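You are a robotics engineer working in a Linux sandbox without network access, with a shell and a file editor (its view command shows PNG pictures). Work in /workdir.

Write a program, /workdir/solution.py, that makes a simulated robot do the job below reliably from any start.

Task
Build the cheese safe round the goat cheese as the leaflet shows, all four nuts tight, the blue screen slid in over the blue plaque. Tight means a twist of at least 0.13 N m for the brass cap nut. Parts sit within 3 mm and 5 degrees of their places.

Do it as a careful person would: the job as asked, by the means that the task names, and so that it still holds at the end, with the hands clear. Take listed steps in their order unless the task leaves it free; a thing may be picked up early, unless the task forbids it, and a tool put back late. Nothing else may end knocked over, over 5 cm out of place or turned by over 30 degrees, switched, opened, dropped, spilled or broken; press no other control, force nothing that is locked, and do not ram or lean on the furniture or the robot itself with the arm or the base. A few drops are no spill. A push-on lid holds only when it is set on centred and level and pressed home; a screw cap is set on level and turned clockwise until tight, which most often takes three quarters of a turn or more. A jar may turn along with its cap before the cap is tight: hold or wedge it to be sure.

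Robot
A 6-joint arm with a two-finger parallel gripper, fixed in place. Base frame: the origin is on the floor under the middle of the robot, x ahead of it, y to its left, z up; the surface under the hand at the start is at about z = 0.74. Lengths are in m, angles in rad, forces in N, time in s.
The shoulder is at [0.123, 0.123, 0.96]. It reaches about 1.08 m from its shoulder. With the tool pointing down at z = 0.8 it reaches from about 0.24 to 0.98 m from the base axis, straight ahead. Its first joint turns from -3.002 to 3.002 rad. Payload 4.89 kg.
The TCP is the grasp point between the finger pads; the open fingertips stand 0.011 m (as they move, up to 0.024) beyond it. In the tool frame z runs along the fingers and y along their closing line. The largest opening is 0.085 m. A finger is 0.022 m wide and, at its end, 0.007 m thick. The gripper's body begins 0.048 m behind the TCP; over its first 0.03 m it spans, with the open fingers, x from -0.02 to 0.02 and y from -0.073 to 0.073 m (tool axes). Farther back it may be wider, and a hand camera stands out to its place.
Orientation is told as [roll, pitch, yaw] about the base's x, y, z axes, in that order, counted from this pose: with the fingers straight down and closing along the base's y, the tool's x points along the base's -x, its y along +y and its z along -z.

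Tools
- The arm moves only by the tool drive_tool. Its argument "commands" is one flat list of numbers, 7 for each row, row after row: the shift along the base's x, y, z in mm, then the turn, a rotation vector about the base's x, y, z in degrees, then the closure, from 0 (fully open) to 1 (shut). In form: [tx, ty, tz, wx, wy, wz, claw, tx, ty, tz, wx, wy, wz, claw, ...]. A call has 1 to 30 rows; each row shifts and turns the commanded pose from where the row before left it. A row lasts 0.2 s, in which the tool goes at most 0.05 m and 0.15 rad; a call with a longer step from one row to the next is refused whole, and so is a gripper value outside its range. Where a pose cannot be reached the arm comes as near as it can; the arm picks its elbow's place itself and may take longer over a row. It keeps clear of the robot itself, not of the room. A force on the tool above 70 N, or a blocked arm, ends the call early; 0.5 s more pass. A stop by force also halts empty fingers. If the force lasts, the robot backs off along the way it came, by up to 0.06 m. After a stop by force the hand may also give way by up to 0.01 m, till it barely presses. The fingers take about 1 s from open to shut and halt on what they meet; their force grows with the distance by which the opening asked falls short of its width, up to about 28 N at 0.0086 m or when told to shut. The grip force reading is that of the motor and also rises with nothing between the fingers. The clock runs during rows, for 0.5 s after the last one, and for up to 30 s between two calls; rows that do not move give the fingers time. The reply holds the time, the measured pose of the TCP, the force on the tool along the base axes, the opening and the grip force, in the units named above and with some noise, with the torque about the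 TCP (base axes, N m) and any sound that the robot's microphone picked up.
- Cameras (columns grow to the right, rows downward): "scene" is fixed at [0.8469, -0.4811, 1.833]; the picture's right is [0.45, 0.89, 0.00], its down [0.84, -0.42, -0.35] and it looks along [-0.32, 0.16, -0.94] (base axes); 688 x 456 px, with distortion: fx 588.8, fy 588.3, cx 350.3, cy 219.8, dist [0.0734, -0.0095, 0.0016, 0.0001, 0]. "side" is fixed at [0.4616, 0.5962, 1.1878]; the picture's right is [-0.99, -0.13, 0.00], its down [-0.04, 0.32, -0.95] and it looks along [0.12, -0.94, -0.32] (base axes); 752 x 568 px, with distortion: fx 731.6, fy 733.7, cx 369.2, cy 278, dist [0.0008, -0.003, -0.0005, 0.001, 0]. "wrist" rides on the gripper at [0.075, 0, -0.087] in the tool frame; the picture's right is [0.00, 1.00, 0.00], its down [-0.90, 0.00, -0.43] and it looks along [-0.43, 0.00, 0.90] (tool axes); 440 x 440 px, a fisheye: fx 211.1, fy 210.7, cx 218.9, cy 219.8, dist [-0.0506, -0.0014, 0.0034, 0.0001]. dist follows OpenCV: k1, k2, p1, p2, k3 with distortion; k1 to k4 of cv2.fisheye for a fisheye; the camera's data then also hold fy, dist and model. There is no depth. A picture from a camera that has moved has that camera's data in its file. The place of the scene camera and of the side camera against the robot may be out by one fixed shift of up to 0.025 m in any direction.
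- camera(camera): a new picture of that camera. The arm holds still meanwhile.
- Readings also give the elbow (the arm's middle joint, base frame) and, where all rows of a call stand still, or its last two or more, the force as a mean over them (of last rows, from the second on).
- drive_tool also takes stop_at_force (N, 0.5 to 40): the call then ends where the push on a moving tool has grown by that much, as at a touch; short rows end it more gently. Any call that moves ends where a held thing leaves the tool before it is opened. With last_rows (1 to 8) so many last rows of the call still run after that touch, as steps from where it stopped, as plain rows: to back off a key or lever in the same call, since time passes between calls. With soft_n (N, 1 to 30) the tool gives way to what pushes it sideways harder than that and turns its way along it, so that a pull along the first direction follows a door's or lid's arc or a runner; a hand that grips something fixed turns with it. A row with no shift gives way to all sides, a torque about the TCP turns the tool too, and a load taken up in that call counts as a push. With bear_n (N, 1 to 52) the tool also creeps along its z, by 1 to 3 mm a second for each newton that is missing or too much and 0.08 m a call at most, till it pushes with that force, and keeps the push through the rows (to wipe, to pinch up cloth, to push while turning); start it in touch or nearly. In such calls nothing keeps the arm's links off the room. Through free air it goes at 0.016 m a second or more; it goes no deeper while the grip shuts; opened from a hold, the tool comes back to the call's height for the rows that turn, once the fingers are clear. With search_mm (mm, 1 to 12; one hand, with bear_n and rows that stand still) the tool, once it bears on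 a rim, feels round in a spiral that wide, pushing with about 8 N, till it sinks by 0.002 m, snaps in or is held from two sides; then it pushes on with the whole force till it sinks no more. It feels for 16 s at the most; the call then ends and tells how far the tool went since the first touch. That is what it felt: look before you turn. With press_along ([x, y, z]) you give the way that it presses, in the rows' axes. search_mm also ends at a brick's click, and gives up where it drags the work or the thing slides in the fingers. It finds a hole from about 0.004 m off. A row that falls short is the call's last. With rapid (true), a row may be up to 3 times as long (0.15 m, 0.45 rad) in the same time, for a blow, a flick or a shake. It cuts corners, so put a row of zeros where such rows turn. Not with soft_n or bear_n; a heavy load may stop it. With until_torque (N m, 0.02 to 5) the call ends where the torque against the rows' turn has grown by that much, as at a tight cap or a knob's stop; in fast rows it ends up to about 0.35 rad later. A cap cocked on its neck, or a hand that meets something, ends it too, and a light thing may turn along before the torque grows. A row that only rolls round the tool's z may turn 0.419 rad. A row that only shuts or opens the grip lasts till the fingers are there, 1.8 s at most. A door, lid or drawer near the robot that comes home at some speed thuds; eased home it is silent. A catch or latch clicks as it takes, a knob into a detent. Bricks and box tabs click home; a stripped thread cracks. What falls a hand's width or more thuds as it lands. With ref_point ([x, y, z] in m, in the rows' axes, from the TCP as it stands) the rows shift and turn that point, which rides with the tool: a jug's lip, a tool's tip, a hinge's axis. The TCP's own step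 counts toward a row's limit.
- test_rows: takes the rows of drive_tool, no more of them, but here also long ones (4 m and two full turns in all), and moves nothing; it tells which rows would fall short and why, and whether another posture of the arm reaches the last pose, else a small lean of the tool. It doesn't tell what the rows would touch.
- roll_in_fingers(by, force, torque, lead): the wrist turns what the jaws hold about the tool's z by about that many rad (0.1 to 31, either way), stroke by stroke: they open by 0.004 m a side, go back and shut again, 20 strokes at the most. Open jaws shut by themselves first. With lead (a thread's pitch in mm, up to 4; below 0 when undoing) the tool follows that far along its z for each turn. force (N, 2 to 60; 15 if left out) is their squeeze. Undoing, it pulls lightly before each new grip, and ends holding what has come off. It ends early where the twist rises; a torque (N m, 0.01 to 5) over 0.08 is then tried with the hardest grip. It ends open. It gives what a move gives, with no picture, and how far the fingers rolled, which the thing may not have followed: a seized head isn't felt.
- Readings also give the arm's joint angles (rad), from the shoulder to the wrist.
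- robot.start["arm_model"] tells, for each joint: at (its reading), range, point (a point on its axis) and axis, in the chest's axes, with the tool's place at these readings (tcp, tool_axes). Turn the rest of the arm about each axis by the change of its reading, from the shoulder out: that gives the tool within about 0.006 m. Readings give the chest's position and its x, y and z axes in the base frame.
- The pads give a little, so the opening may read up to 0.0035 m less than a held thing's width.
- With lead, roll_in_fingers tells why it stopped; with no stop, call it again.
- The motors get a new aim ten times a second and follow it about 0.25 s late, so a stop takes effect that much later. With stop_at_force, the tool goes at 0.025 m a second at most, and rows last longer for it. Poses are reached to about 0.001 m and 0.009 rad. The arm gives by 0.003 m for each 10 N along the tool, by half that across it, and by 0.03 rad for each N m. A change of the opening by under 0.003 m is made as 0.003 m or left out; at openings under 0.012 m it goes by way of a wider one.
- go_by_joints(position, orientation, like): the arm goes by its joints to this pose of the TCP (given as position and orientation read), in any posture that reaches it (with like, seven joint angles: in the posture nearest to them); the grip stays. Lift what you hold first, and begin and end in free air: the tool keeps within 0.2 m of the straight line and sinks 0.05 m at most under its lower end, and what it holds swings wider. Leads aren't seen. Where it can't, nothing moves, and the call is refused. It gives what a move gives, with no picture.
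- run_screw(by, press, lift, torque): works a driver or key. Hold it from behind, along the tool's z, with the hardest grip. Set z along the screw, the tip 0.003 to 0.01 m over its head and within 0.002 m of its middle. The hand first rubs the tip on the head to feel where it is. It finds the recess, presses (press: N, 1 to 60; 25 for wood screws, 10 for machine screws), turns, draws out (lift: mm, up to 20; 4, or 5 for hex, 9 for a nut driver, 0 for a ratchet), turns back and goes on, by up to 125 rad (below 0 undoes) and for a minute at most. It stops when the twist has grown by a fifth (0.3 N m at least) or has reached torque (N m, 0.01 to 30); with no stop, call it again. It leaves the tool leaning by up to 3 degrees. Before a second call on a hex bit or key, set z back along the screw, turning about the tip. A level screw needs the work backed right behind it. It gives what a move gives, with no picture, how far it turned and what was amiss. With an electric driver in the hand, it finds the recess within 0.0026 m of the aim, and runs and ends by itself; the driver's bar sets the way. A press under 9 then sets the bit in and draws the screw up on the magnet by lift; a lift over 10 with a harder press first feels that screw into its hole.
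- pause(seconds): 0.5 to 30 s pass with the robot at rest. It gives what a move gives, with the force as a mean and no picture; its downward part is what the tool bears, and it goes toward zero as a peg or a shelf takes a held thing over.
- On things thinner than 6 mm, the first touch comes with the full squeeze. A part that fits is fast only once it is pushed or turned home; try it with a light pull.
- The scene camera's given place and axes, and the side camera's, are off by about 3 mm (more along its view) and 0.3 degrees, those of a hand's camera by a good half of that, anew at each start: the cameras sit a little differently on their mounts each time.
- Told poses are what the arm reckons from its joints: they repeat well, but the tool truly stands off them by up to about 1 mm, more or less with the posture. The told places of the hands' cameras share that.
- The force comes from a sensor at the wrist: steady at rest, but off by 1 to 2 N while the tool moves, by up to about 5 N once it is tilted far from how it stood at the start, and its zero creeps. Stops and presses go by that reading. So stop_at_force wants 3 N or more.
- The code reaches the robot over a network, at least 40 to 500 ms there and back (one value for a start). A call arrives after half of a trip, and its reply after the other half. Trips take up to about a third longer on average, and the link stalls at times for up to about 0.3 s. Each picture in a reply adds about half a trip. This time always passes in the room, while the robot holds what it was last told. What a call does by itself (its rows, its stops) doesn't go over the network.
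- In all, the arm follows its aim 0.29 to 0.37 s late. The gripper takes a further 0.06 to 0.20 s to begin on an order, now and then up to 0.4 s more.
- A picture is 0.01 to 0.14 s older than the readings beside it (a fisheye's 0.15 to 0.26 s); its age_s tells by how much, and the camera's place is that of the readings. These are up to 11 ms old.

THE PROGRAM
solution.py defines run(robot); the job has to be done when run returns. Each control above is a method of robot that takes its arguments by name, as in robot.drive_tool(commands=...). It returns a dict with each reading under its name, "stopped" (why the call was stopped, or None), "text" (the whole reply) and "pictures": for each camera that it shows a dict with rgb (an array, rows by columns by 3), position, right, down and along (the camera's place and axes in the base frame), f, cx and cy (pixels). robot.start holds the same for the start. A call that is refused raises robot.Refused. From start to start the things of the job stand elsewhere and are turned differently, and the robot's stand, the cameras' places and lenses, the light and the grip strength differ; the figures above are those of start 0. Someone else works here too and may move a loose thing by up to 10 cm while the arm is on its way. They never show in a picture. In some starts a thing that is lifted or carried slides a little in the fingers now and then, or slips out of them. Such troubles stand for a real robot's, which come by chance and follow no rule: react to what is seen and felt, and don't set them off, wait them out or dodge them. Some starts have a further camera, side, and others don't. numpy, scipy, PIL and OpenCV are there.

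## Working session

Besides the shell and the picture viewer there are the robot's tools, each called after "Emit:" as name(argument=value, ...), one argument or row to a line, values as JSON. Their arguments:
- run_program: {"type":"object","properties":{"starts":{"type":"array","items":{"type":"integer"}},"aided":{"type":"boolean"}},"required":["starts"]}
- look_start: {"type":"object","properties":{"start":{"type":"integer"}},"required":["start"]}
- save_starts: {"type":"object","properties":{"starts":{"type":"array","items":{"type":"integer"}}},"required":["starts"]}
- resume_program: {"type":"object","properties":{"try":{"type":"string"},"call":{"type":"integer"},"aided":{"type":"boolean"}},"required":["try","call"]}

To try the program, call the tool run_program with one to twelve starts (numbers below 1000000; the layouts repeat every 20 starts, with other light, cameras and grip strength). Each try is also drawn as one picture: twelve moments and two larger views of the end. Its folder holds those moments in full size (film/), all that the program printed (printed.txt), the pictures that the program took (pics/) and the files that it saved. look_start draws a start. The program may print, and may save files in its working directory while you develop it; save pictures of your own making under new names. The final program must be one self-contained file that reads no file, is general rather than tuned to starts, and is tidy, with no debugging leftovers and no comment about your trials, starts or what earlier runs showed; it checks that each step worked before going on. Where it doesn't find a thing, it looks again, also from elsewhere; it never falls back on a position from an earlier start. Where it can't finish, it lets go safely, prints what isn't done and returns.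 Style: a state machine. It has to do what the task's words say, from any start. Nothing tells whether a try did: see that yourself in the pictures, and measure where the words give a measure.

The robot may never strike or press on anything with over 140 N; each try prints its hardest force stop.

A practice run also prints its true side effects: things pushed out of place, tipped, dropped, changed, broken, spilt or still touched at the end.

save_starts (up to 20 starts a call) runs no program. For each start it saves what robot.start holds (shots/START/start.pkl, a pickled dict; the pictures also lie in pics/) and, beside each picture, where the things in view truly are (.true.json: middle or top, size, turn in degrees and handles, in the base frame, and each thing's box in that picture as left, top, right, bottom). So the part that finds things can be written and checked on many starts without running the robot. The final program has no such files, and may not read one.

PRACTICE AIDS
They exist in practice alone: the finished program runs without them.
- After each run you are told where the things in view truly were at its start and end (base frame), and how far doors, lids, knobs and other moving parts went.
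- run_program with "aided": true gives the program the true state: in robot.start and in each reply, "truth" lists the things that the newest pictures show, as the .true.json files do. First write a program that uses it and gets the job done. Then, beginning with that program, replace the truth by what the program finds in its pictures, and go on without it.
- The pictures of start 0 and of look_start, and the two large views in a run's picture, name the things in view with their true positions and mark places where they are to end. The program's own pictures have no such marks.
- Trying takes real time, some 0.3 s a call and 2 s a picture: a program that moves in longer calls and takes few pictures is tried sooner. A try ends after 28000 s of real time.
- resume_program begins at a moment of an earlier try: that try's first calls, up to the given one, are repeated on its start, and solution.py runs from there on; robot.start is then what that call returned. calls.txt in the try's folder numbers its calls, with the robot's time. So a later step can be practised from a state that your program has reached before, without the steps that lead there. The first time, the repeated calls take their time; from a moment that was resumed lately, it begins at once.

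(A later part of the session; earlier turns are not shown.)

Emit:
run_program(
  starts=[0,1,2,3],
  aided=true,
)

```text
start 0: the program ran to its end; ended at 58 s after 26 calls; force stops 0; side effects: none; picture: runs/008_start0/film.png
truly, at the start (base frame, m): cheese safe base middle [0.534, -0.334, 0.817], turned -126.0 degrees; grooved post middle [0.751, -0.394, 0.802], turned 8.0 degrees; grooved post middle [0.63, -0.18, 0.802], turned -70.0 degrees; grooved post middle [0.849, -0.318, 0.802], turned -121.0 degrees; grooved post middle [0.698, -0.185, 0.802], turned 131.0 degrees; fly screen middle [0.765, -0.085, 0.805], turned -33.0 degrees; fly screen middle [0.785, -0.053, 0.805], turned -33.0 degrees; fly screen middle [0.806, -0.021, 0.805], turned -33.0 degrees; blue sliding screen middle [0.827, 0.011, 0.824], turned -33.0 degrees; slotted roof board middle [0.38, -0.537, 0.758], turned -136.0 degrees; dry goat cheese middle [0.417, -0.797, 0.756], turned 143.0 degrees; brass cap nut middle [0.264, -0.693, 0.751], turned -140.0 degrees; brass cap nut middle [0.719, -0.459, 0.751], turned 135.0 degrees; brass cap nut middle [0.179, -0.54, 0.751], turned 160.0 degrees; brass cap nut middle [0.604, -0.558, 0.751], turned -9.0 degrees; screen holder middle [0.796, -0.037, 0.756], turned -123.0 degrees
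truly, at the end (base frame, m): cheese safe base middle [0.534, -0.334, 0.817], turned -126.0 degrees; grooved post middle [0.751, -0.394, 0.802], turned 8.0 degrees; grooved post middle [0.63, -0.18, 0.802], turned -70.0 degrees; grooved post middle [0.849, -0.318, 0.802], turned -121.0 degrees; grooved post middle [0.698, -0.185, 0.802], turned 131.0 degrees; fly screen middle [0.765, -0.085, 0.805], turned -33.0 degrees; fly screen middle [0.785, -0.053, 0.805], turned -33.0 degrees; fly screen middle [0.806, -0.021, 0.805], turned -33.0 degrees; blue sliding screen middle [0.827, 0.011, 0.824], turned -33.0 degrees; slotted roof board middle [0.38, -0.537, 0.758], turned -136.0 degrees; dry goat cheese middle [0.417, -0.797, 0.756], turned 143.0 degrees; brass cap nut middle [0.264, -0.693, 0.751], turned -140.0 degrees; brass cap nut middle [0.719, -0.459, 0.751], turned 135.0 degrees; brass cap nut middle [0.179, -0.54, 0.751], turned 160.0 degrees; brass cap nut middle [0.604, -0.558, 0.751], turned -9.0 degrees; leaflet middle [0.714, -0.679, 0.873], turned -132.0 degrees
Not done

start 1: the program ran to its end; ended at 57 s after 27 calls; force stops 0; side effects: none; picture: runs/008_start1/film.png
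truly, at the start (base frame, m): cheese safe base middle [0.349, -0.443, 0.817], turned 46.0 degrees; grooved post middle [0.51, -0.504, 0.802], turned 166.0 degrees; grooved post middle [0.552, -0.371, 0.802], turned -170.0 degrees; grooved post middle [0.464, -0.355, 0.802], turned -139.0 degrees; grooved post middle [0.528, -0.427, 0.802], turned -55.0 degrees; fly screen middle [0.664, -0.262, 0.805], turned -38.0 degrees; fly screen middle [0.687, -0.232, 0.805], turned -38.0 degrees; fly screen middle [0.711, -0.202, 0.805], turned -38.0 degrees; blue sliding screen middle [0.734, -0.172, 0.824], turned -38.0 degrees; slotted roof board middle [0.212, -0.676, 0.758], turned -140.0 degrees; dry goat cheese middle [0.101, -0.803, 0.756], turned 118.0 degrees; brass cap nut middle [0.452, -0.566, 0.751], turned -47.0 degrees; brass cap nut middle [0.481, -0.593, 0.751], turned -178.0 degrees; brass cap nut middle [0.378, -0.858, 0.751], turned -69.0 degrees; brass cap nut middle [0.048, -0.635, 0.751], turned 114.0 degrees; screen holder middle [0.699, -0.217, 0.756], turned -128.0 degrees
truly, at the end (base frame, m): cheese safe base middle [0.349, -0.443, 0.817], turned 46.0 degrees; grooved post middle [0.51, -0.504, 0.802], turned 166.0 degrees; grooved post middle [0.552, -0.371, 0.802], turned -170.0 degrees; grooved post middle [0.464, -0.355, 0.802], turned -139.0 degrees; grooved post middle [0.528, -0.427, 0.802], turned -55.0 degrees; fly screen middle [0.664, -0.262, 0.805], turned -38.0 degrees; fly screen middle [0.687, -0.232, 0.805], turned -38.0 degrees; fly screen middle [0.711, -0.202, 0.805], turned -38.0 degrees; blue sliding screen middle [0.734, -0.172, 0.824], turned -38.0 degrees; slotted roof board middle [0.212, -0.676, 0.758], turned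 -140.0 degrees; dry goat cheese middle [0.101, -0.803, 0.756], turned 118.0 degrees; brass cap nut middle [0.452, -0.566, 0.751], turned -47.0 degrees; brass cap nut middle [0.481, -0.593, 0.751], turned -178.0 degrees; brass cap nut middle [0.378, -0.858, 0.751], turned -69.0 degrees; brass cap nut middle [0.048, -0.635, 0.751], turned 114.0 degrees; leaflet middle [0.63, -0.717, 0.873], turned -141.0 degrees
Not done

start 2: the program ran to its end; ended at 54 s after 26 calls; force stops 0; side effects: none; picture: runs/008_start2/film.png
truly, at the start (base frame, m): cheese safe base middle [0.448, -0.315, 0.817], turned -38.0 degrees; grooved post middle [0.647, -0.507, 0.802], turned 162.0 degrees; grooved post middle [0.619, -0.213, 0.802], turned 159.0 degrees; grooved post middle [0.671, -0.444, 0.802], turned 56.0 degrees; grooved post middle [0.516, -0.159, 0.802], turned 50.0 degrees; fly screen middle [0.696, -0.154, 0.805], turned -31.0 degrees; fly screen middle [0.716, -0.121, 0.805], turned -31.0 degrees; fly screen middle [0.735, -0.088, 0.805], turned -31.0 degrees; blue sliding screen middle [0.755, -0.056, 0.824], turned -31.0 degrees; slotted roof board middle [0.258, -0.547, 0.758], turned -120.0 degrees; dry goat cheese middle [0.134, -0.705, 0.756], turned 38.0 degrees; brass cap nut middle [0.397, -0.733, 0.751], turned -51.0 degrees; brass cap nut middle [0.5, -0.529, 0.751], turned -57.0 degrees; brass cap nut middle [0.083, -0.634, 0.751], turned -117.0 degrees; brass cap nut middle [0.512, -0.64, 0.751], turned 55.0 degrees
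truly, at the end (base frame, m): cheese safe base middle [0.448, -0.315, 0.817], turned -38.0 degrees; grooved post middle [0.647, -0.507, 0.802], turned 162.0 degrees; grooved post middle [0.619, -0.213, 0.802], turned 159.0 degrees; grooved post middle [0.671, -0.444, 0.802], turned 56.0 degrees; grooved post middle [0.516, -0.159, 0.802], turned 50.0 degrees; fly screen middle [0.696, -0.154, 0.805], turned -31.0 degrees; fly screen middle [0.716, -0.121, 0.805], turned -31.0 degrees; fly screen middle [0.735, -0.088, 0.805], turned -31.0 degrees; blue sliding screen middle [0.755, -0.056, 0.824], turned -31.0 degrees; slotted roof board middle [0.258, -0.547, 0.758], turned -120.0 degrees; dry goat cheese middle [0.134, -0.705, 0.756], turned 38.0 degrees; brass cap nut middle [0.397, -0.733, 0.751], turned -51.0 degrees; brass cap nut middle [0.5, -0.529, 0.751], turned -57.0 degrees; brass cap nut middle [0.083, -0.634, 0.751], turned -117.0 degrees; brass cap nut middle [0.512, -0.64, 0.751], turned 55.0 degrees; leaflet middle [0.693, -0.68, 0.873], turned -131.0 degrees
Not done

start 3: the program ran to its end; ended at 55 s after 26 calls; force stops 0; side effects: none; picture: runs/008_start3/film.png
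truly, at the start (base frame, m): cheese safe base middle [0.481, -0.004, 0.817], turned -93.0 degrees; grooved post middle [0.673, -0.045, 0.802], turned 141.0 degrees; grooved post middle [0.555, 0.239, 0.802], turned -99.0 degrees; grooved post middle [0.522, 0.172, 0.802], turned -6.0 degrees; grooved post middle [0.696, 0.371, 0.802], turned -70.0 degrees; fly screen middle [0.457, 0.301, 0.805], turned 2.0 degrees; fly screen middle [0.456, 0.339, 0.805], turned 2.0 degrees; fly screen middle [0.455, 0.377, 0.805], turned 2.0 degrees; blue sliding screen middle [0.454, 0.415, 0.824], turned 2.0 degrees; slotted roof board middle [0.406, -0.256, 0.758], turned -179.0 degrees; dry goat cheese middle [0.482, -0.462, 0.756], turned -138.0 degrees; brass cap nut middle [0.613, -0.364, 0.751], turned 114.0 degrees; brass cap nut middle [0.631, -0.095, 0.751], turned -140.0 degrees; brass cap nut middle [0.597, -0.235, 0.751], turned -81.0 degrees; brass cap nut middle [0.671, -0.518, 0.751], turned 127.0 degrees; screen holder middle [0.456, 0.358, 0.756], turned -88.0 degrees
truly, at the end (base frame, m): cheese safe base middle [0.481, -0.004, 0.817], turned -93.0 degrees; grooved post middle [0.673, -0.045, 0.802], turned 141.0 degrees; grooved post middle [0.555, 0.239, 0.802], turned -99.0 degrees; grooved post middle [0.522, 0.172, 0.802], turned -6.0 degrees; grooved post middle [0.696, 0.371, 0.802], turned -70.0 degrees; fly screen middle [0.457, 0.301, 0.805], turned 2.0 degrees; fly screen middle [0.456, 0.339, 0.805], turned 2.0 degrees; fly screen middle [0.455, 0.377, 0.805], turned 2.0 degrees; blue sliding screen middle [0.454, 0.415, 0.824], turned 2.0 degrees; slotted roof board middle [0.406, -0.256, 0.758], turned -179.0 degrees; dry goat cheese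 middle [0.482, -0.462, 0.756], turned -138.0 degrees; brass cap nut middle [0.613, -0.364, 0.751], turned 114.0 degrees; brass cap nut middle [0.631, -0.095, 0.751], turned -140.0 degrees; brass cap nut middle [0.597, -0.235, 0.751], turned -81.0 degrees; brass cap nut middle [0.671, -0.518, 0.751], turned 127.0 degrees; leaflet middle [0.837, 0.007, 0.873], turned -98.0 degrees
Not done
```

```bash
cd /workdir && wc -l src/*.py && cat src/10_geometry.py src/20_parts.py
```

```text
  176 src/10_geometry.py
   67 src/20_parts.py
  332 src/30_vision.py
  221 src/40_detect.py
  163 src/50_arm.py
  113 src/60_kinds.py
  296 src/70_job.py
 1368 total
import enum
import functools
import itertools

import cv2
import numpy as np
from scipy import ndimage
from scipy.spatial import ConvexHull
from scipy.spatial.transform import Rotation

MM = 0.001
DEG = np.pi / 180
QUARTER = np.pi / 2
UP = np.array([0.0, 0.0, 1.0])


# ---------------------------------------------------------------- rigid poses (4 x 4)

def pose(place=(0, 0, 0), turn=(0, 0, 0)):
    """The pose with this origin and this rotation vector."""
    matrix = np.eye(4)
    matrix[:3, :3] = cv2.Rodrigues(np.array(turn, float))[0]
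    matrix[:3, 3] = place
    return matrix


def level(x, y, z, yaw=0.0):
    return pose((x, y, z), (0, 0, yaw))


def inverse(matrix):
    result = np.eye(4)
    result[:3, :3] = matrix[:3, :3].T
    result[:3, 3] = -matrix[:3, :3].T @ matrix[:3, 3]
    return result


def carry(matrix, points):
    return np.asarray(points, float) @ matrix[:3, :3].T + matrix[:3, 3]


def shifted(matrix, by):
    return pose(by) @ matrix


def turn_of(matrix):
    return Rotation.from_matrix(matrix[:3, :3]).as_rotvec()


def yaw_of(matrix):
    """The heading of a pose's y axis less a quarter turn; holds for the tool pointing down too."""
    return np.arctan2(-matrix[0, 1], matrix[1, 1])


def tilt_of(matrix):
    return np.arccos(np.clip(matrix[2, 2], -1, 1))


def wrap(angle, period=2 * np.pi):
    return (angle + period / 2) % period - period / 2


def bearing(place):
    return np.arctan2(place[1], place[0])


def heading(angle):
    return np.array([np.cos(angle), np.sin(angle), 0.0])


def unit(vectors):
    return vectors / (np.linalg.norm(vectors, axis=-1, keepdims=True) + 1e-12)


def apart(a, b):
    """The distance of two poses in plan view."""
    return np.linalg.norm(a[:2, 3] - b[:2, 3])


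DOWN = pose(turn=(0, np.pi, 0))


def tool_down(place, yaw):
    return level(*place, yaw) @ DOWN


# ---------------------------------------------------------------- shapes

class Solid:
    """A convex body: its bounding planes and its edges."""

    def __init__(self, points):
        self.points = np.asarray(points, float)
        hull = ConvexHull(self.points)
        self.planes, face = np.unique(np.round(hull.equations, 7) + 0.0, axis=0, return_inverse=True)
        face = face.ravel()
        ends, sides = [], []
        for i, j in itertools.product(range(len(face)), range(3)):
            other = hull.neighbors[i, j]
            if other > i and face[i] != face[other]:
                ends.append(self.points[np.delete(hull.simplices[i], j)])
                sides.append((face[i], face[other]))
        self.ends, self.sides = np.array(ends), np.array(sides)

    def outline(self, eye):
        """The edges that bound the body as seen from the eye."""
        front = self.planes[:, :3] @ eye + self.planes[:, 3] > 0
        return self.ends[front[self.sides[:, 0]] != front[self.sides[:, 1]]]

    def hides(self, eye, points, grow=0.0):
        """Which of the lines from the eye to these points pass through the body."""
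        start = self.planes[:, :3] @ eye + self.planes[:, 3] - grow
        slope = (points - eye) @ self.planes[:, :3].T
        cut = -start / np.where(np.abs(slope) < 1e-12, 1e-12, slope)
        enter = np.where(slope < 0, cut, 0).max(axis=1)
        leave = np.where(slope >= 0, cut, 1).min(axis=1)
        return enter < np.minimum(leave, 1)

    def distance(self, points):
        """A lower bound of the points' distances from the body, negative inside."""
        return (points @ self.planes[:, :3].T + self.planes[:, 3]).max(axis=1)


def box(xs, ys, zs):
    """A box between these limits, in mm."""
    return Solid(np.array(list(itertools.product(xs, ys, zs))) * MM)


def turned(*rings, corners=16):
    """A body of revolution from (radius, height) pairs, in mm."""
    angles = np.arange(corners) * 2 * np.pi / corners
    return Solid(np.array([(r * np.cos(a), r * np.sin(a), z) for r, z in rings for a in angles]) * MM)


def polygon(corners, z, contrast):
    """Edges round a level patch whose corners run anticlockwise, in mm."""
    points = np.array([(x, y, z) for x, y in corners]) * MM
    return [(a, b, contrast) for a, b in zip(points, np.roll(points, -1, axis=0))]


def rectangle(x, y, half_x, half_y, z, contrast):
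    signs = ((-1, -1), (1, -1), (1, 1), (-1, 1))
    return polygon([(x + i * half_x, y + j * half_y) for i, j in signs], z, contrast)


def circle(x, y, radius, z, contrast):
    angles = np.arange(12) * np.pi / 6
    return polygon(zip(x + 1.03 * radius * np.cos(angles), y + 1.03 * radius * np.sin(angles)), z, contrast)


class Shape:
    """Convex bodies, the contrast of their outline, and further edges on their top faces."""

    def __init__(self, solids, contrast=None, marks=()):
        self.solids, self.contrast, self.marks = solids, contrast, list(marks)
        self.points = np.vstack([solid.points for solid in solids])
        self.middle = (self.points.min(axis=0) + self.points.max(axis=0)) / 2
        self.radius = np.linalg.norm(self.points - self.middle, axis=1).max()

    def wire(self):
        """Points along all edges."""
        return np.vstack([np.linspace(a, b, int(np.linalg.norm(b - a) / (7 * MM)) + 2) for solid in self.solids for a, b in solid.ends])


def gap(thing, others, enough=0.03):
    """The least distance from a (shape, pose) to any of the others, as far as it is under enough."""
    least = enough
    for other in others:
        if np.linalg.norm(carry(thing[1], thing[0].middle) - carry(other[1], other[0].middle)) < thing[0].radius + other[0].radius + least:
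            for (shape, where), (against, there) in ((thing, other), (other, thing)):
                points = carry(inverse(there) @ where, shape.wire)
                points = points[np.linalg.norm(points - against.middle, axis=1) < against.radius + enough]
                if len(points):
                    least = min(least, *(solid.distance(points).min() for solid in against.solids))
    return least

# ---------------------------------------------------------------- the kit (mm, each part from the middle of its underside)

TABLE = 0.74
PITCH = 80
CORNERS = ((-1, -1), (1, -1), (1, 1), (-1, 1))
RACK_SLOTS = (-57, -19, 19, 57)

BOARD = box((-104, 104), (-104, 104), (0, 18))
RODS = [box((i * PITCH - 2.5, i * PITCH + 2.5), (j * PITCH - 2.5, j * PITCH + 2.5), (18, 154)) for i, j in CORNERS]
BASE = Shape([BOARD], 'wood', rectangle(0, 0, 50.1, 50.1, 19, 'straw'))
BASE_WITH_RODS = Shape([BOARD] + RODS)

POST_TOP = ((-15, -15), (15, -15), (15, -4), (10.5, -4), (10.5, 4), (15, 4),
            (15, 15), (4, 15), (4, 10.5), (-4, 10.5), (-4, 15), (-15, 15))
POST_BODY = [box((-15, 15), (-15, 15), (0, 124))]
POST_BLANK = Shape(POST_BODY, 'wood', circle(0, 0, 3.4, 124, 'dark') + rectangle(0, 0, 15, 15, 124, 'any'))
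POST = Shape(POST_BODY, 'wood', circle(0, 0, 3.4, 124, 'dark') * 2 + polygon(POST_TOP, 124, 'any'))

PANE = box((-68.5, 68.5), (-3, 3), (0, 119))
TAB = box((-24, 24), (-3, 3), (119, 158))
FLY_SCREEN = Shape([PANE], None, rectangle(0, 0, 68.5, 3, 119, 'wood'))
BLUE_SCREEN = Shape([PANE, TAB], None, rectangle(0, 0, 68.5, 3, 119, 'blue') + rectangle(0, 0, 14, 3, 158, 'blue')[::2])
RACK = Shape([box((-80, 80), (-75, 75), (0, 32))], 'dark')

HANDLE = Solid([(i * x * MM, j * 9 * MM, z * MM) for i, j in CORNERS for x, z in ((38, 8), (33, 31), (28, 35))])
ROOF_SLOT = rectangle(0, -PITCH, 69.5, 4, 8, 'dark')
ROOF = Shape([box((-102, 102), (-102, 102), (0, 8)), HANDLE], 'wood', ROOF_SLOT)

NUT = Shape([turned((9.2, 0), (9.2, 18), (5, 20.4), (1, 21))], 'brass')
CHEESE = Shape([turned((24, 0), (26.5, 4), (26.5, 29), (24, 32.5))], 'wood')
LEAFLET = Shape([Solid([(x * MM, y * MM, z * MM) for x in (-212, 212) for y, z in ((-96, 0), (97, 0), (92, 266))])])


# ---------------------------------------------------------------- the hand (tool frame)

MOUNT = pose((0.0751, 0, -0.0872)) @ pose(turn=(0, -0.445, 0)) @ pose(turn=(0, 0, QUARTER))
WIDEST = 0.085


def fingertip(opening):
    """How far the fingertips stand beyond the TCP at this opening."""
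    return -0.033 + np.sqrt(0.057 ** 2 - (opening / 2 - 0.006) ** 2)


def gripper_shape(opening):
    return gripper_of(round(opening / MM))


@functools.cache
def gripper_of(millimetres):
    half, tip = millimetres / 2, fingertip(millimetres * MM) / MM

    def plate(side, half_x, outline):
        return Solid([(x * MM, side * y * MM, z * MM) for y, z in outline for x in (-half_x, half_x)])

    solids = [box((-20, 20), (-40, 40), (-100, -46))]
    for side in (-1, 1):
        solids += [
            plate(side, 11, [(half, tip), (half + 7, tip), (half + 13, tip - 7), (half + 13, tip - 42), (half, tip - 42)]),
            plate(side, 19.5, [(half + 1, tip - 38), (half + 13, tip - 38), (19, -70), (6, -70)]),
            plate(side, 14, [(half + 13, tip - 42), (half + 28, tip - 43), (61 + half / 3.5, -62 - half / 3),
                             (61 + half / 3.5, -95), (30, -95)])]
    return Shape(solids)


WRIST = Shape([turned((39, -98), (45, -240), corners=10), box((-55, -30), (-17, 17), (-125, -80)), box((38, 97), (-14, 14), (-125, -81))])
```

```bash
cd /workdir && cat src/30_vision.py
```

```text
# ---------------------------------------------------------------- pictures

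CONTRASTS = {
    'dark': (-0.33, -0.33, -0.33),
    'wood': (1.0, 0.0, -1.0),
    'straw': (-0.5, 1.0, -0.5),
    'brass': (0.6, 0.4, -1.0),
    'blue': (-1.0, 0.0, 1.0),
    'any': (0.0, 0.0, 0.0),
}


def within(values, low, high, soft):
    return np.clip(0.5 + np.minimum(values - low, high - values) / soft, 0, 1)


# Surfaces by brightness (the table's is 1) and the logarithms of red over green and green over blue.
SURFACES = {
    'light': lambda light, a, b: light,
    'table': lambda light, a, b: within(a, -0.05, 0.045, 0.03) * within(b, -0.06, 0.04, 0.03) * within(light, 0.45, 9, 0.1),
    'straw': lambda light, a, b: within(a, 0.03, 0.17, 0.04) * within(b, 0.31, 0.56, 0.06) * within(light, 0.5, 9, 0.1),
    'wood': lambda light, a, b: within(a, 0.09, 0.5, 0.05) * within(b - a, -0.06, 0.26, 0.08) * within(b, 0.14, 9, 0.06),
    'oak': lambda light, a, b: within(a, 0.185, 0.5, 0.05) * within(b - a, -0.03, 0.26, 0.08) * within(light, 0.25, 9, 0.1),
    'pine': lambda light, a, b: within(a, 0.09, 0.21, 0.04) * within(b - a, 0.01, 0.2, 0.06) * within(light, 0.55, 9, 0.15),
    'brass': lambda light, a, b: within(a, 0.05, 0.4, 0.05) * within(b - a, 0.4, 9, 0.16) * within(light, 0.25, 9, 0.1),
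    'blue': lambda light, a, b: within(a + b, -9, -0.22, 0.15) * within(light, 0.08, 9, 0.04),
    'dark': lambda light, a, b: within(light, -9, 0.45, 0.15),
    'rind': lambda light, a, b: within(a, -0.01, 0.07, 0.03) * within(b, 0.035, 0.16, 0.03) * within(light, 0.6, 9, 0.1),
    'print': lambda light, a, b: np.maximum(within(a + b, 0.12, 9, 0.08), within(light, -9, 0.5, 0.1)),
}


def camera_of(picture):
    axes = np.array([picture['right'], picture['down'], picture['along']], float).T
    return pose(picture['position'], Rotation.from_matrix(axes).as_rotvec())


class View:
    """A picture with its camera. A hand picture also knows the tool's pose and the fingers' opening."""

    def __init__(self, picture, tool=None, opening=None, mount=MOUNT, white=None):
        self.lens = np.array([picture['f'], picture.get('fy', picture['f'])])
        self.middle = np.array([picture['cx'], picture['cy']])
        self.dist = np.zeros(5)
        self.dist[:len(picture.get('dist', ()))] = picture.get('dist', ())
        self.fisheye = picture.get('model') == 'fisheye'
        self.tool, self.maps = tool, {}
        self.camera = camera_of(picture) if tool is None else tool @ mount
        self.screens = [] if tool is None else [(gripper_shape(opening), tool)]
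        raw = np.asarray(picture['rgb'], np.float32)
        self.white, brightness = table_white(raw, white)
        self.rgb = raw / (self.white * brightness).astype(np.float32)
        self.size = np.array(raw.shape[1::-1])

    @property
    def eye(self):
        return self.camera[:3, 3]

    def pixels(self, local):
        """The pixels of points given in the camera's frame."""
        k = self.dist
        if self.fisheye:
            radius = np.hypot(local[..., 0], local[..., 1]) + 1e-12
            angle = np.arctan2(radius, local[..., 2])
            square = np.minimum(angle, 1.6) ** 2
            gain = angle / radius * (1 + square * (k[0] + square * (k[1] + square * (k[2] + square * k[3]))))
            return local[..., :2] * gain[..., None] * self.lens + self.middle
        x, y = (np.clip(local[..., i] / np.maximum(local[..., 2], 1e-6), -1.5, 1.5) for i in (0, 1))
        square = x * x + y * y
        gain = 1 + square * (k[0] + square * (k[1] + square * k[4]))
        flat = np.stack([x * gain + 2 * k[2] * x * y + k[3] * (square + 2 * x * x),
                         y * gain + 2 * k[3] * x * y + k[2] * (square + 2 * y * y)], axis=-1)
        return flat * self.lens + self.middle

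    def project(self, points):
        return self.pixels(carry(inverse(self.camera), points))

    def framed(self, pixels, margin=4):
        if self.fisheye:
            return np.linalg.norm(pixels - (self.size - 1) / 2, axis=-1) < self.size[0] / 2 - margin
        return np.all((pixels > margin) & (pixels < self.size - 1 - margin), axis=-1)

    def sees(self, points, others=(), grow=1.5 * MM):
        """Which points lie in the picture and are hidden neither by the hand nor by these (shape, pose)."""
        flat = np.reshape(points, (-1, 3))
        seen = self.framed(self.project(flat))
        for shape, where in self.screens + list(others):
            back = inverse(where)
            eye, local = carry(back, self.eye), carry(back, flat[seen])
            hidden = np.zeros(len(local), bool)
            for solid in shape.solids:
                hidden |= solid.hides(eye, local, grow)
            seen[np.flatnonzero(seen)[hidden]] = False
        return seen.reshape(np.shape(points)[:-1])

    def colours(self, points):
        return sample(self.rgb, self.project(points))

    def clear(self):
        """The pixels that show the room, not the hand or what it holds."""
        grid = np.dstack(np.meshgrid(np.arange(self.size[0]), np.arange(self.size[1])))
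        mask = self.framed(grid).astype(np.uint8)
        shares = np.linspace(0, 1, 7)[:, None, None]
        for shape, where in self.screens:
            for solid in shape.solids:
                points = solid.ends[:, 0] * shares + solid.ends[:, 1] * (1 - shares)
                pixels = self.project(carry(where, points.reshape(-1, 3)))
                cv2.fillConvexPoly(mask, cv2.convexHull(pixels.astype(np.int32)), 0)
        return cv2.erode(mask, np.ones((7, 7), np.uint8)).astype(np.float32)

    def creases(self):
        """For four directions, how near each pixel is to an edge across that direction; 0 on the hand."""
        smooth = cv2.GaussianBlur(np.log(self.rgb + 0.08), (0, 0), 0.8)
        down, right = np.gradient(smooth, axis=(0, 1))
        slopes = [np.linalg.norm(right * np.cos(angle) + down * np.sin(angle), axis=2) for angle in np.arange(4) * np.pi / 4]
        return [cv2.GaussianBlur((np.tanh(slope / 0.1) - 0.35).astype(np.float32) * self.clear, (0, 0), 1.0) for slope in slopes]

    def map_of(self, kind):
        """For each pixel, how much it looks like this kind of surface, from 0 to 1."""
        if kind not in self.maps:
            red, green, blue = np.moveaxis(cv2.GaussianBlur(self.rgb, (0, 0), 0.7) + 0.02, 2, 0)
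            self.maps[kind] = SURFACES[kind]((red + green + blue) / 3, np.log(red / green), np.log(green / blue))
        return self.maps[kind]


def sample(image, pixels, how=cv2.INTER_LINEAR):
    flat = np.reshape(pixels, (-1, 2)).astype(np.float32)
    count = len(flat)
    grid = np.pad(flat, ((0, 1024 - count % 1024), (0, 0))).reshape(-1, 1024, 2)
    values = cv2.remap(image, grid[..., 0], grid[..., 1], how, borderMode=cv2.BORDER_REPLICATE)
    return values.reshape((-1,) + image.shape[2:])[:count].reshape(np.shape(pixels)[:-1] + image.shape[2:])


def table_white(raw, white=None):
    """The colour cast and the brightness of the pale table top in a picture."""
    pixels = cv2.blur(raw, (5, 5))[::3, ::3].reshape(-1, 3) + 1.0
    shade = pixels / (1.0 if white is None else white)
    pale = (shade.max(axis=1) - shade.min(axis=1) < 0.2 * shade.max(axis=1)) & (shade.mean(axis=1) > 70)
    if pale.sum() < 50:
        return (np.ones(3) if white is None else white), 170.0
    pixels = pixels[pale]
    bright = pixels[pixels.mean(axis=1) >= np.percentile(pixels.mean(axis=1), 50)]
    if white is None:
        white = np.median(bright / bright.mean(axis=1, keepdims=True), axis=0)
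    return white, np.median(bright.mean(axis=1))


# ---------------------------------------------------------------- fitting shapes to edges

class Edges:
    """Points along the edges of a shape that a view should show, in the shape's frame."""

    def __init__(self, view, shape, where, others=(), spacing=2.5, hidden_too=False):
        self.view = view
        eye = carry(inverse(where), view.eye)
        lines = [(a, b, contrast, np.cross(UP, b - a), False) for a, b, contrast in shape.marks if eye[2] > a[2]]
        for solid in shape.solids if shape.contrast else ():
            middle = solid.points.mean(axis=0)
            for a, b in solid.outline(eye):
                across = np.cross(b - a, a - eye)
                lines.append((a, b, shape.contrast, across * np.sign(across @ (middle - a)), True))
        rows = []
        for a, b, contrast, inward, is_outline in lines:
            length = np.linalg.norm(np.diff(view.project(carry(where, [a, b])), axis=0))
            count = int(np.clip(length / spacing + 0.5, 1, 60))
            trim = min(0.4, 1.5 / max(length, 1e-6)) if count > 2 else 0.0
            for share in trim + (1 - 2 * trim) * (np.arange(count) + 0.5) / count:
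                rows.append([*(a + share * (b - a)), *unit(b - a), *unit(inward), *CONTRASTS[contrast], is_outline])
        rows = np.array(rows).reshape(-1, 13)
        points, inward, is_outline = rows[:, :3], rows[:, 6:9], rows[:, 12:] > 0
        keep = view.sees(carry(where, points), others) | hidden_too
        outside = points - inward * 0.3 * MM
        probe = np.where(is_outline, eye + 3 * (outside - eye), points + UP * 0.3 * MM)
        for solid in shape.solids:
            keep &= ~solid.hides(eye, probe)
        rows = rows[keep]
        self.points, self.along, self.inward, self.contrast = rows[:, :3], rows[:, 3:6], rows[:, 6:9], rows[:, 9:12]

    def lay(self, local):
        """The points' pixels and inward normals, with the shape at this pose in the camera's frame."""
        stack = np.array([self.points, self.points + self.along * 1e-4, self.points + self.inward * 1e-4])
        pixels, ahead, within = self.view.pixels(carry(local, stack))
        normals = unit((ahead - pixels)[:, ::-1] * (-1, 1))
        return pixels, normals * np.sign(np.sum(normals * (within - pixels), axis=1, keepdims=True))

    def steps(self, pixels, normals, offsets):
        """How strongly the picture steps the expected way at these offsets along the normals."""
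        sideways = np.array([-1.0, 0.0, 1.0])[:, None, None, None] * (normals[:, ::-1] * (-1, 1))[:, None]
        places = pixels[:, None] + offsets[:, None] * normals[:, None] + sideways
        half = 0.75 * normals[:, None]
        change = (sample(self.view.rgb, places + half, cv2.INTER_CUBIC)
                  - sample(self.view.rgb, places - half, cv2.INTER_CUBIC)).mean(axis=0)
        signed = np.einsum('noc,nc->no', change, self.contrast)
        return np.where(self.contrast.any(axis=1)[:, None], signed, np.linalg.norm(change, axis=2) * 0.6)

    def match(self, local, reach):
        """The nearest strong edge to each point: its pixel, the normal and a weight."""
        pixels, normals = self.lay(local)
        offsets = np.arange(-reach - 0.5, reach + 0.75, 0.5)
        steps = self.steps(pixels, normals, offsets)
        inner = steps[:, 1:-1]
        peaks = (inner >= steps[:, :-2]) & (inner > steps[:, 2:])
        ranking = np.where(peaks, inner, 0) * np.exp(-0.5 * (offsets[1:-1] / reach) ** 2)
        best, rows = ranking.argmax(axis=1) + 1, np.arange(len(pixels))
        before, top, after = steps[rows, best - 1], steps[rows, best], steps[rows, best + 1]
        fine = np.clip(0.5 * (before - after) / np.minimum(before - 2 * top + after, -1e-6), -0.5, 0.5)
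        weights = np.clip((top - 0.015) / 0.05, 0, 1) * (ranking.max(axis=1) > 0)
        return pixels + (offsets[best] + 0.5 * fine)[:, None] * normals, normals, weights

    def score(self, local):
        """The mean evidence for the edges with the shape at this pose."""
        pixels, normals = self.lay(local)
        steps = self.steps(pixels, normals, np.array([-1.0, 0.0, 1.0])).max(axis=1)
        return np.mean(np.clip(steps / 0.12, -0.3, 1))


def adjust(edge_sets, locals_of, spreads, reaches=(5, 3, 2, 1.5), start=None):
    """Fits parameters to edges.

    locals_of(values) gives each set's pose in its camera's frame; the values are drawn to zero as
    far as their spreads allow. Returns the values and the share of edge points that were met.
    """
    spreads = np.asarray(spreads, float)
    values = np.zeros(len(spreads)) if start is None else np.array(start, float)
    if sum(len(edges.points) for edges in edge_sets) < 6:
        return values, 0.0
    for reach in reaches:
        matches = [edges.match(local, reach) if len(edges.points) else None
                   for edges, local in zip(edge_sets, locals_of(values))]
        weights = np.concatenate([match[2] for match in matches if match])

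        def misses(trial):
            return np.concatenate([np.sum((edges.view.pixels(carry(local, edges.points)) - match[0]) * match[1], axis=1)
                                   for edges, local, match in zip(edge_sets, locals_of(trial), matches) if match])

        errors = misses(values)
        slopes = np.array([(misses(values + step) - errors) / 1e-5 for step in np.eye(len(values)) * 1e-5]).T
        change = np.zeros(len(values))
        for scale in (0.6 * reach, 0.4 * reach, 0.3 * reach, 0.3 * reach):
            trust = weights / (1 + ((errors + slopes @ change) / scale) ** 2) ** 2
            change = -np.linalg.solve(slopes.T @ (slopes * trust[:, None]) + np.diag(spreads ** -2),
                                      slopes.T @ (errors * trust) + values * spreads ** -2)
        values = values + change
    return values, np.mean((weights > 0.2) & (np.abs(misses(values)) < 1.0))


ON_TABLE = (20 * MM, 20 * MM, 1e-6, 1e-6, 1e-6, 0.3)


def fit(views, shape, where, spreads=ON_TABLE, others=(), reaches=(5, 3, 2)):
    """Refines a pose by shifts along and turns about its own axes. Returns it with the share of edges met."""
    values = None

    def moved(trial):
        return where @ pose(trial[:3], trial[3:])

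    for stage in (reaches, (1.5, 1.5)):
        now = where if values is None else moved(values)
        edge_sets = [Edges(view, shape, now, others) for view in views]
        values, share = adjust(edge_sets, lambda trial: [inverse(view.camera) @ moved(trial) for view in views],
                               spreads, stage, values)
    return moved(values), share


def calibrate(views, base):
    """The hand camera's pose on the tool and the base's pose, from views of it with the hand turned different ways."""
    def poses_of(values):
        return MOUNT @ pose(values[:3], values[3:6]), base @ level(*values[6:])

    spreads = [2 * MM] * 3 + [0.003] * 3 + [0.02, 0.02, 1.5 * MM, 0.2]
    values = np.zeros(len(spreads))
    for reaches in ((6, 4, 3), (2, 1.5, 1.5)):
        mount, where = poses_of(values)
        for view in views:
            view.camera = view.tool @ mount
        values, share = adjust([Edges(view, BASE, where) for view in views],
                               lambda trial: [inverse(view.tool @ poses_of(trial)[0]) @ poses_of(trial)[1] for view in views],
                               spreads, reaches, values)
    return *poses_of(values), share


STILL = (0.3 * MM, 0.2 * MM, 0.5 * MM, 0.002, 0.002, 0.002)
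LOOSE = (3 * MM, 0.3 * MM, 5 * MM, 0.02, 0.05, 0.005)


def fit_held(view, shape, held):
    """A held thing's pose in the tool's frame, given where it was last, and whether it has slid since."""
    still, evidence = settle_held(view, shape, held, STILL)
    moved, better = search_held(view, shape, held)
    return (moved, True) if better > evidence + 0.1 else (still, False)


def slid(held, values):
    return pose(values[:3], values[3:]) @ held


def settle_held(view, shape, held, spreads):
    """Refines a held thing's pose in the tool's frame. Returns it with the evidence for its edges."""
    local = inverse(view.camera) @ view.tool
    edges = Edges(view, shape, view.tool @ held)
    if len(edges.points) < 6:
        return held, 0.0
    values, _ = adjust([edges], lambda trial: [local @ slid(held, trial)], spreads, (2.5, 1.5, 1.5))
    return slid(held, values), edges.score(local @ slid(held, values))


def search_held(view, shape, held):
    """Where a held thing has slid to. Returns its pose in the tool's frame with the evidence for its edges."""
    local = inverse(view.camera) @ view.tool
    edges = Edges(view, shape, view.tool @ held, spacing=4, hidden_too=True)
    normals = edges.lay(local @ held)[1]
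    directions = np.round(np.arctan2(normals[:, 1], normals[:, 0]) / (np.pi / 4)).astype(int) % 4
    points = carry(held, edges.points)

    def scores(trials):
        moved = np.einsum('tij,pj->tpi', Rotation.from_rotvec(trials[:, 3:]).as_matrix(), points) + trials[:, None, :3]
        pixels = view.pixels(carry(local, moved))
        return sum(sample(view.creases[k], pixels[:, directions == k]).sum(axis=1) for k in np.unique(directions))

    random = np.random.default_rng(0)
    spreads = np.array([5 * MM, 0.2 * MM, 0, 0.02, 0.08, 0.003])
    trials = random.normal(size=(5000, 6)) * spreads
    trials[:, 2] = random.uniform(-8 * MM, 32 * MM, len(trials))
    spreads[2] = 6 * MM
    for shrink in (0.25, 0.12, 0.06):
        best = trials[np.argsort(-scores(trials))[:60]]
        trials = np.vstack([best, np.repeat(best, 25, axis=0) + random.normal(size=(1500, 6)) * spreads * shrink])
    best = trials[np.argsort(-scores(trials))[[0, 5, 20]]]
    return max((settle_held(view, shape, slid(held, values), LOOSE) for values in best), key=lambda pair: pair[1])
```

```bash
cd /workdir && cat src/40_detect.py
```

```text
# ---------------------------------------------------------------- finding things

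def surface(views, kind, points):
    """How much these points look like a kind of surface, from -1 to 1, and 0 where no view shows them."""
    total, weight = 0.0, 0.01
    for view in views:
        pixels = view.project(points)
        steepness = np.clip(unit(view.eye - points)[..., 2], 0, 1)
        trust = sample(view.clear, pixels) * view.framed(pixels) * steepness ** 4
        total = total + trust * (2 * sample(view.map_of(kind), pixels) - 1)
        weight = weight + trust
    return (total / weight).astype(np.float32)


def plan_grid(centre, half, step, z):
    offsets = np.arange(-round(half / step), round(half / step) + 1) * step
    xs, ys = np.meshgrid(centre[0] + offsets, centre[1] + offsets, indexing='ij')
    return np.dstack([xs, ys, np.full_like(xs, z)])


def peaks(scores, least, spacing):
    """The indices of the local maxima above a level, best first."""
    found = np.argwhere((scores == ndimage.maximum_filter(scores, 2 * spacing + 1)) & (scores > least))
    kept = []
    for index in sorted(map(tuple, found), key=lambda index: -scores[index]):
        if all(np.hypot(index[0] - i, index[1] - j) > spacing for i, j in kept):
            kept.append(index)
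    return kept


def spots(xs, ys):
    return np.array(list(itertools.product(xs, ys)), float)


def ring(radius, count=12):
    return np.array([radius * heading(angle)[:2] for angle in np.arange(count) * 2 * np.pi / count])


def frame(half, count=4):
    side = spots(np.linspace(-half, half, count + 1)[:-1], [-half])
    return np.vstack([side @ level(0, 0, 0, k * QUARTER)[:2, :2].T for k in range(4)])


def search(views, probes, centre, half, floor, step, yaws=(0.0,), least=0.5):
    """Slides and turns a pattern over the table. Returns (score, pose) pairs, best first.

    A probe is (kind of surface, height in mm, spots in mm, weight); a negative weight asks for anything else.
    """
    margin = int(max(np.linalg.norm(probe[2], axis=1).max() for probe in probes) * MM / step) + 2
    size = 2 * round(half / step) + 1
    maps = [surface(views, kind, plan_grid(centre, (size // 2 + margin) * step, step, floor + z * MM))
            for kind, z, _, _ in probes]
    best, best_yaw = np.full((size, size), -9.0, np.float32), np.zeros((size, size))
    for yaw in yaws:
        scores = np.zeros((size, size), np.float32)
        for values, (_, _, places, weight) in zip(maps, probes):
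            cells = np.round(places @ level(0, 0, 0, yaw)[:2, :2].T * MM / step).astype(int) + margin
            scores += sum(values[i:i + size, j:j + size] for i, j in cells) * np.float32(weight / len(cells))
        best_yaw[scores > best] = yaw
        best = np.maximum(best, scores)
    best = cv2.GaussianBlur(best, (0, 0), 0.7) / sum(abs(probe[3]) for probe in probes)
    grid = plan_grid(centre, size // 2 * step, step, floor)
    return [(best[index], level(*grid[index], best_yaw[index])) for index in peaks(best, least, int(0.014 / step) + 1)]


def turns(degrees, period=360):
    return np.arange(0, period, degrees) * DEG


def nearest_view(views, where):
    """The view that looks most steeply down on a place that it shows."""
    point = where[:3, 3] + UP * 0.02
    return max(views, key=lambda view: unit(view.eye - point)[2] + view.sees(point[None])[0])


def find_base(views, centre, half, floor):
    """The base's pose, to within a quarter turn."""
    probes = [('straw', 19, frame(43), 2), ('straw', 19, frame(58), -1), ('oak', 18, frame(60), 1),
              ('oak', 18, frame(97, 6), 1), ('oak', 8, frame(116, 6), -0.5)]
    for _, where in search(views, probes, centre, half, floor, 5 * MM, turns(5, 90), 0.45)[:1]:
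        where, share = fit([nearest_view(views, where)], BASE, where, reaches=(7, 5, 3, 2))
        if share > 0.5:
            return where
    return None


def find_roof(views, centre, half, floor):
    probes = [('pine', 8, frame(96, 6), 2), ('pine', 8, frame(58), 1), ('pine', 8, frame(110, 6), -1)]
    for _, where in search(views, probes, centre, half, floor, 5 * MM, turns(4, 90), 0.45)[:1]:
        view = nearest_view(views, where)
        where, _ = fit([view], Shape(ROOF.solids[:1], 'wood'), where, reaches=(8, 5, 3, 2))
        slot = np.array([(x, -PITCH, 8) for x in range(-60, 61, 10)]) * MM
        sides = [where @ level(0, 0, 0, k * QUARTER) for k in range(4)]
        marks = [surface(views, 'pine', carry(side, slot)).mean() for side in sides]
        where, share = fit([view], ROOF, sides[np.argmin(marks)], reaches=(3, 2))
        if share > 0.5 and np.sort(marks)[1] - min(marks) > 0.4:
            return where
    return None


def rack_slot(rack, slot):
    return rack @ level(0, RACK_SLOTS[slot] * MM, 5 * MM)


def find_rack(views, centre, half, floor, filled):
    """The rack's pose; filled tells which slots hold a screen, the last one being the blue screen's."""
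    rails = range(-60, 61, 15)
    probes = [('dark', 32, np.vstack([frame(70), frame(40)]), 2), ('dark', 16, frame(92), -1)]
    if any(filled[:3]):
        probes.append(('pine', 124, spots(rails, [y for y, full in zip(RACK_SLOTS[:3], filled) if full]), 1.5))
    if filled[3]:
        probes += [('blue', 121, spots(rails, RACK_SLOTS[3:]), 1), ('blue', 155, spots((-15, 0, 15), RACK_SLOTS[3:]), 0.5)]
    for _, where in search(views, probes, centre, half, floor, 5 * MM, turns(6), 0.1)[:1]:
        yaws = yaw_of(where) + np.arange(-8, 9) * DEG
        for _, where in search(views, probes, where[:3, 3], 0.014, floor, 2 * MM, yaws, 0.3)[:1]:
            return where
    return None


def find_leaflet(views, centre, half, floor):
    probes = []
    for up, drawn, blank, weight in ((45, (-118, -101, -84, 80, 103, 126), (-180, -155, -45, 25, 45, 160, 185), 2),
                                     (125, (-155, -52, 52), (-103, 103, 135, 165), 1),
                                     (205, (-155, -52, 25, 52, 80, 155), (-108,), 0.5)):
        y, z = -94 + up * np.cos(55 * DEG), up * np.sin(55 * DEG)
        probes += [('print', z, spots(drawn, (y - 7, y + 7)), weight), ('table', z, spots(blank, (y - 7, y + 7)), weight)]
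    yaws = bearing(centre) - QUARTER + np.arange(-48, 49, 4) * DEG
    found = search(views, probes, centre, half, floor, 8 * MM, yaws, 0.55)
    return found[0][1] if found else None


def distinct(poses, spacing):
    """The poses without those that lie close to an earlier one."""
    kept = []
    for where in poses:
        if all(apart(where, other) > spacing for other in kept):
            kept.append(where)
    return kept


def find_nuts(views, centre, half, floor):
    probes = [('brass', 12, np.vstack([ring(3, 6), [(0, 0)]]), 2), ('brass', 12, ring(20), -1)]
    found = [(unit(view.eye - where[:3, 3])[2], where) for view in views
             for _, where in search([view], probes, centre, half, floor, 2.5 * MM, least=0.3)[:8]]
    return distinct([where for _, where in sorted(found, key=lambda pair: -pair[0])], 0.017)


def find_cheese(views, centre, half, floor, ground='table'):
    probes = [('rind', 32, np.vstack([ring(10, 6), ring(20)]), 2), (ground, 10, ring(40, 16), 1)]
    for _, where in search(views, probes, centre, half, floor, 3 * MM, least=0.45)[:1]:
        return where
    return None


def find_bores(view, centre, half, floor):
    """Dark dots in oak at the height of a standing post's top."""
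    step = 1.25 * MM
    grid = plan_grid(centre, half, step, floor + 124 * MM)
    pixels = view.project(grid)
    light, oak = sample(view.map_of('light'), pixels), sample(view.map_of('oak'), pixels)
    radius = np.hypot(*np.mgrid[-8:9, -8:9]) * step
    core, rim = (zone.astype(np.float32) / zone.sum() for zone in (radius < 2.1 * MM, (radius > 6 * MM) & (radius < 9.5 * MM)))
    darkest_rim = cv2.erode(light, (rim > 0).astype(np.uint8))
    scores = (1 - cv2.filter2D(light, -1, core) / np.maximum(darkest_rim, 0.05)) * cv2.filter2D(oak, -1, rim) ** 2
    scores *= sample(view.clear, pixels) * view.framed(pixels) * (unit(view.eye - grid)[..., 2] > 0.55)
    return [level(*grid[index][:2], floor) for index in peaks(scores, 0.1, 12)[:16]]


def groove_turn(views, where):
    """Turns a post's pose so that the grooves face its x and y. Returns it and how clear that is."""
    marks = []
    for side in (where @ level(0, 0, 0, k * QUARTER) for k in range(4)):
        groove = carry(side, np.array([(x, y, 124) for x in (12, 13.5) for y in (-2, 0, 2)]) * MM)
        beside = carry(side, np.array([(12.5, -8.5, 124), (12.5, 8.5, 124), (8, 0, 124)]) * MM)
        marks.append(np.mean([np.linalg.norm(np.log(view.colours(groove) + 0.05) - np.log(view.colours(beside) + 0.05).mean(axis=0),
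                                             axis=1).mean() for view in views]))
    pairs = [min(marks[k], marks[(k + 1) % 4]) - max(marks[(k + 2) % 4], marks[(k + 3) % 4]) for k in range(4)]
    return where @ level(0, 0, 0, np.argmax(pairs) * QUARTER), max(pairs)


def fit_post(view, where):
    """A standing post's pose from its bore's place. Returns it, the share of edges met and how clear its grooves are."""
    options = [where @ level(0, 0, 0, yaw) for yaw in turns(6, 90)]
    top = Shape(POST_BODY, None, rectangle(0, 0, 15, 15, 124, 'any'))
    sets = [Edges(view, top, option) for option in options]
    scores = [edges.score(inverse(view.camera) @ option) if len(edges.points) > 5 else -1 for edges, option in zip(sets, options)]
    where, _ = fit([view], POST_BLANK, options[np.argmax(scores)], reaches=(3, 2))
    where, clarity = groove_turn([view], where)
    where, share = fit([view], POST, where, reaches=(2,))
    return where, share, clarity


def find_posts(views, centre, half, floor):
    """The poses of the standing posts."""
    body = np.array([(x, y, z) for x, y in ring(7, 4) for z in (25, 50, 75, 100, 122)]) * MM
    found = []
    for where in [bore for view in views for bore in find_bores(view, centre, half, floor)]:
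        points = carry(where, body)
        showing = [view for view in views if view.sees(points).all()]
        if not showing or any(apart(where, other) < 0.02 for other in found):
            continue
        if min(sample(view.map_of('wood'), view.project(points)).mean() for view in showing) > 0.7:
            where, share, _ = fit_post(nearest_view(showing, where), where)
            if share > 0.55:
                found.append(where)
    return found


def plaque_mark(view, side, others):
    """How much cooler in colour the middle of the base's -y side is than its ends, or None if that is hidden."""
    warmths = []
    for xs in (range(-28, 29, 4), [*range(-72, -47, 4), *range(48, 73, 4)]):
        face = carry(side, np.array([(x, -104.5, z) for x in xs for z in (8, 11)]) * MM)
        seen = view.sees(face, others)
        if seen.mean() < 0.3:
            return None
        colours = view.colours(face[seen]) + 0.02
        warmths.append(np.log(colours[:, 0] / colours[:, 2]).mean())
    return warmths[1] - warmths[0]
```

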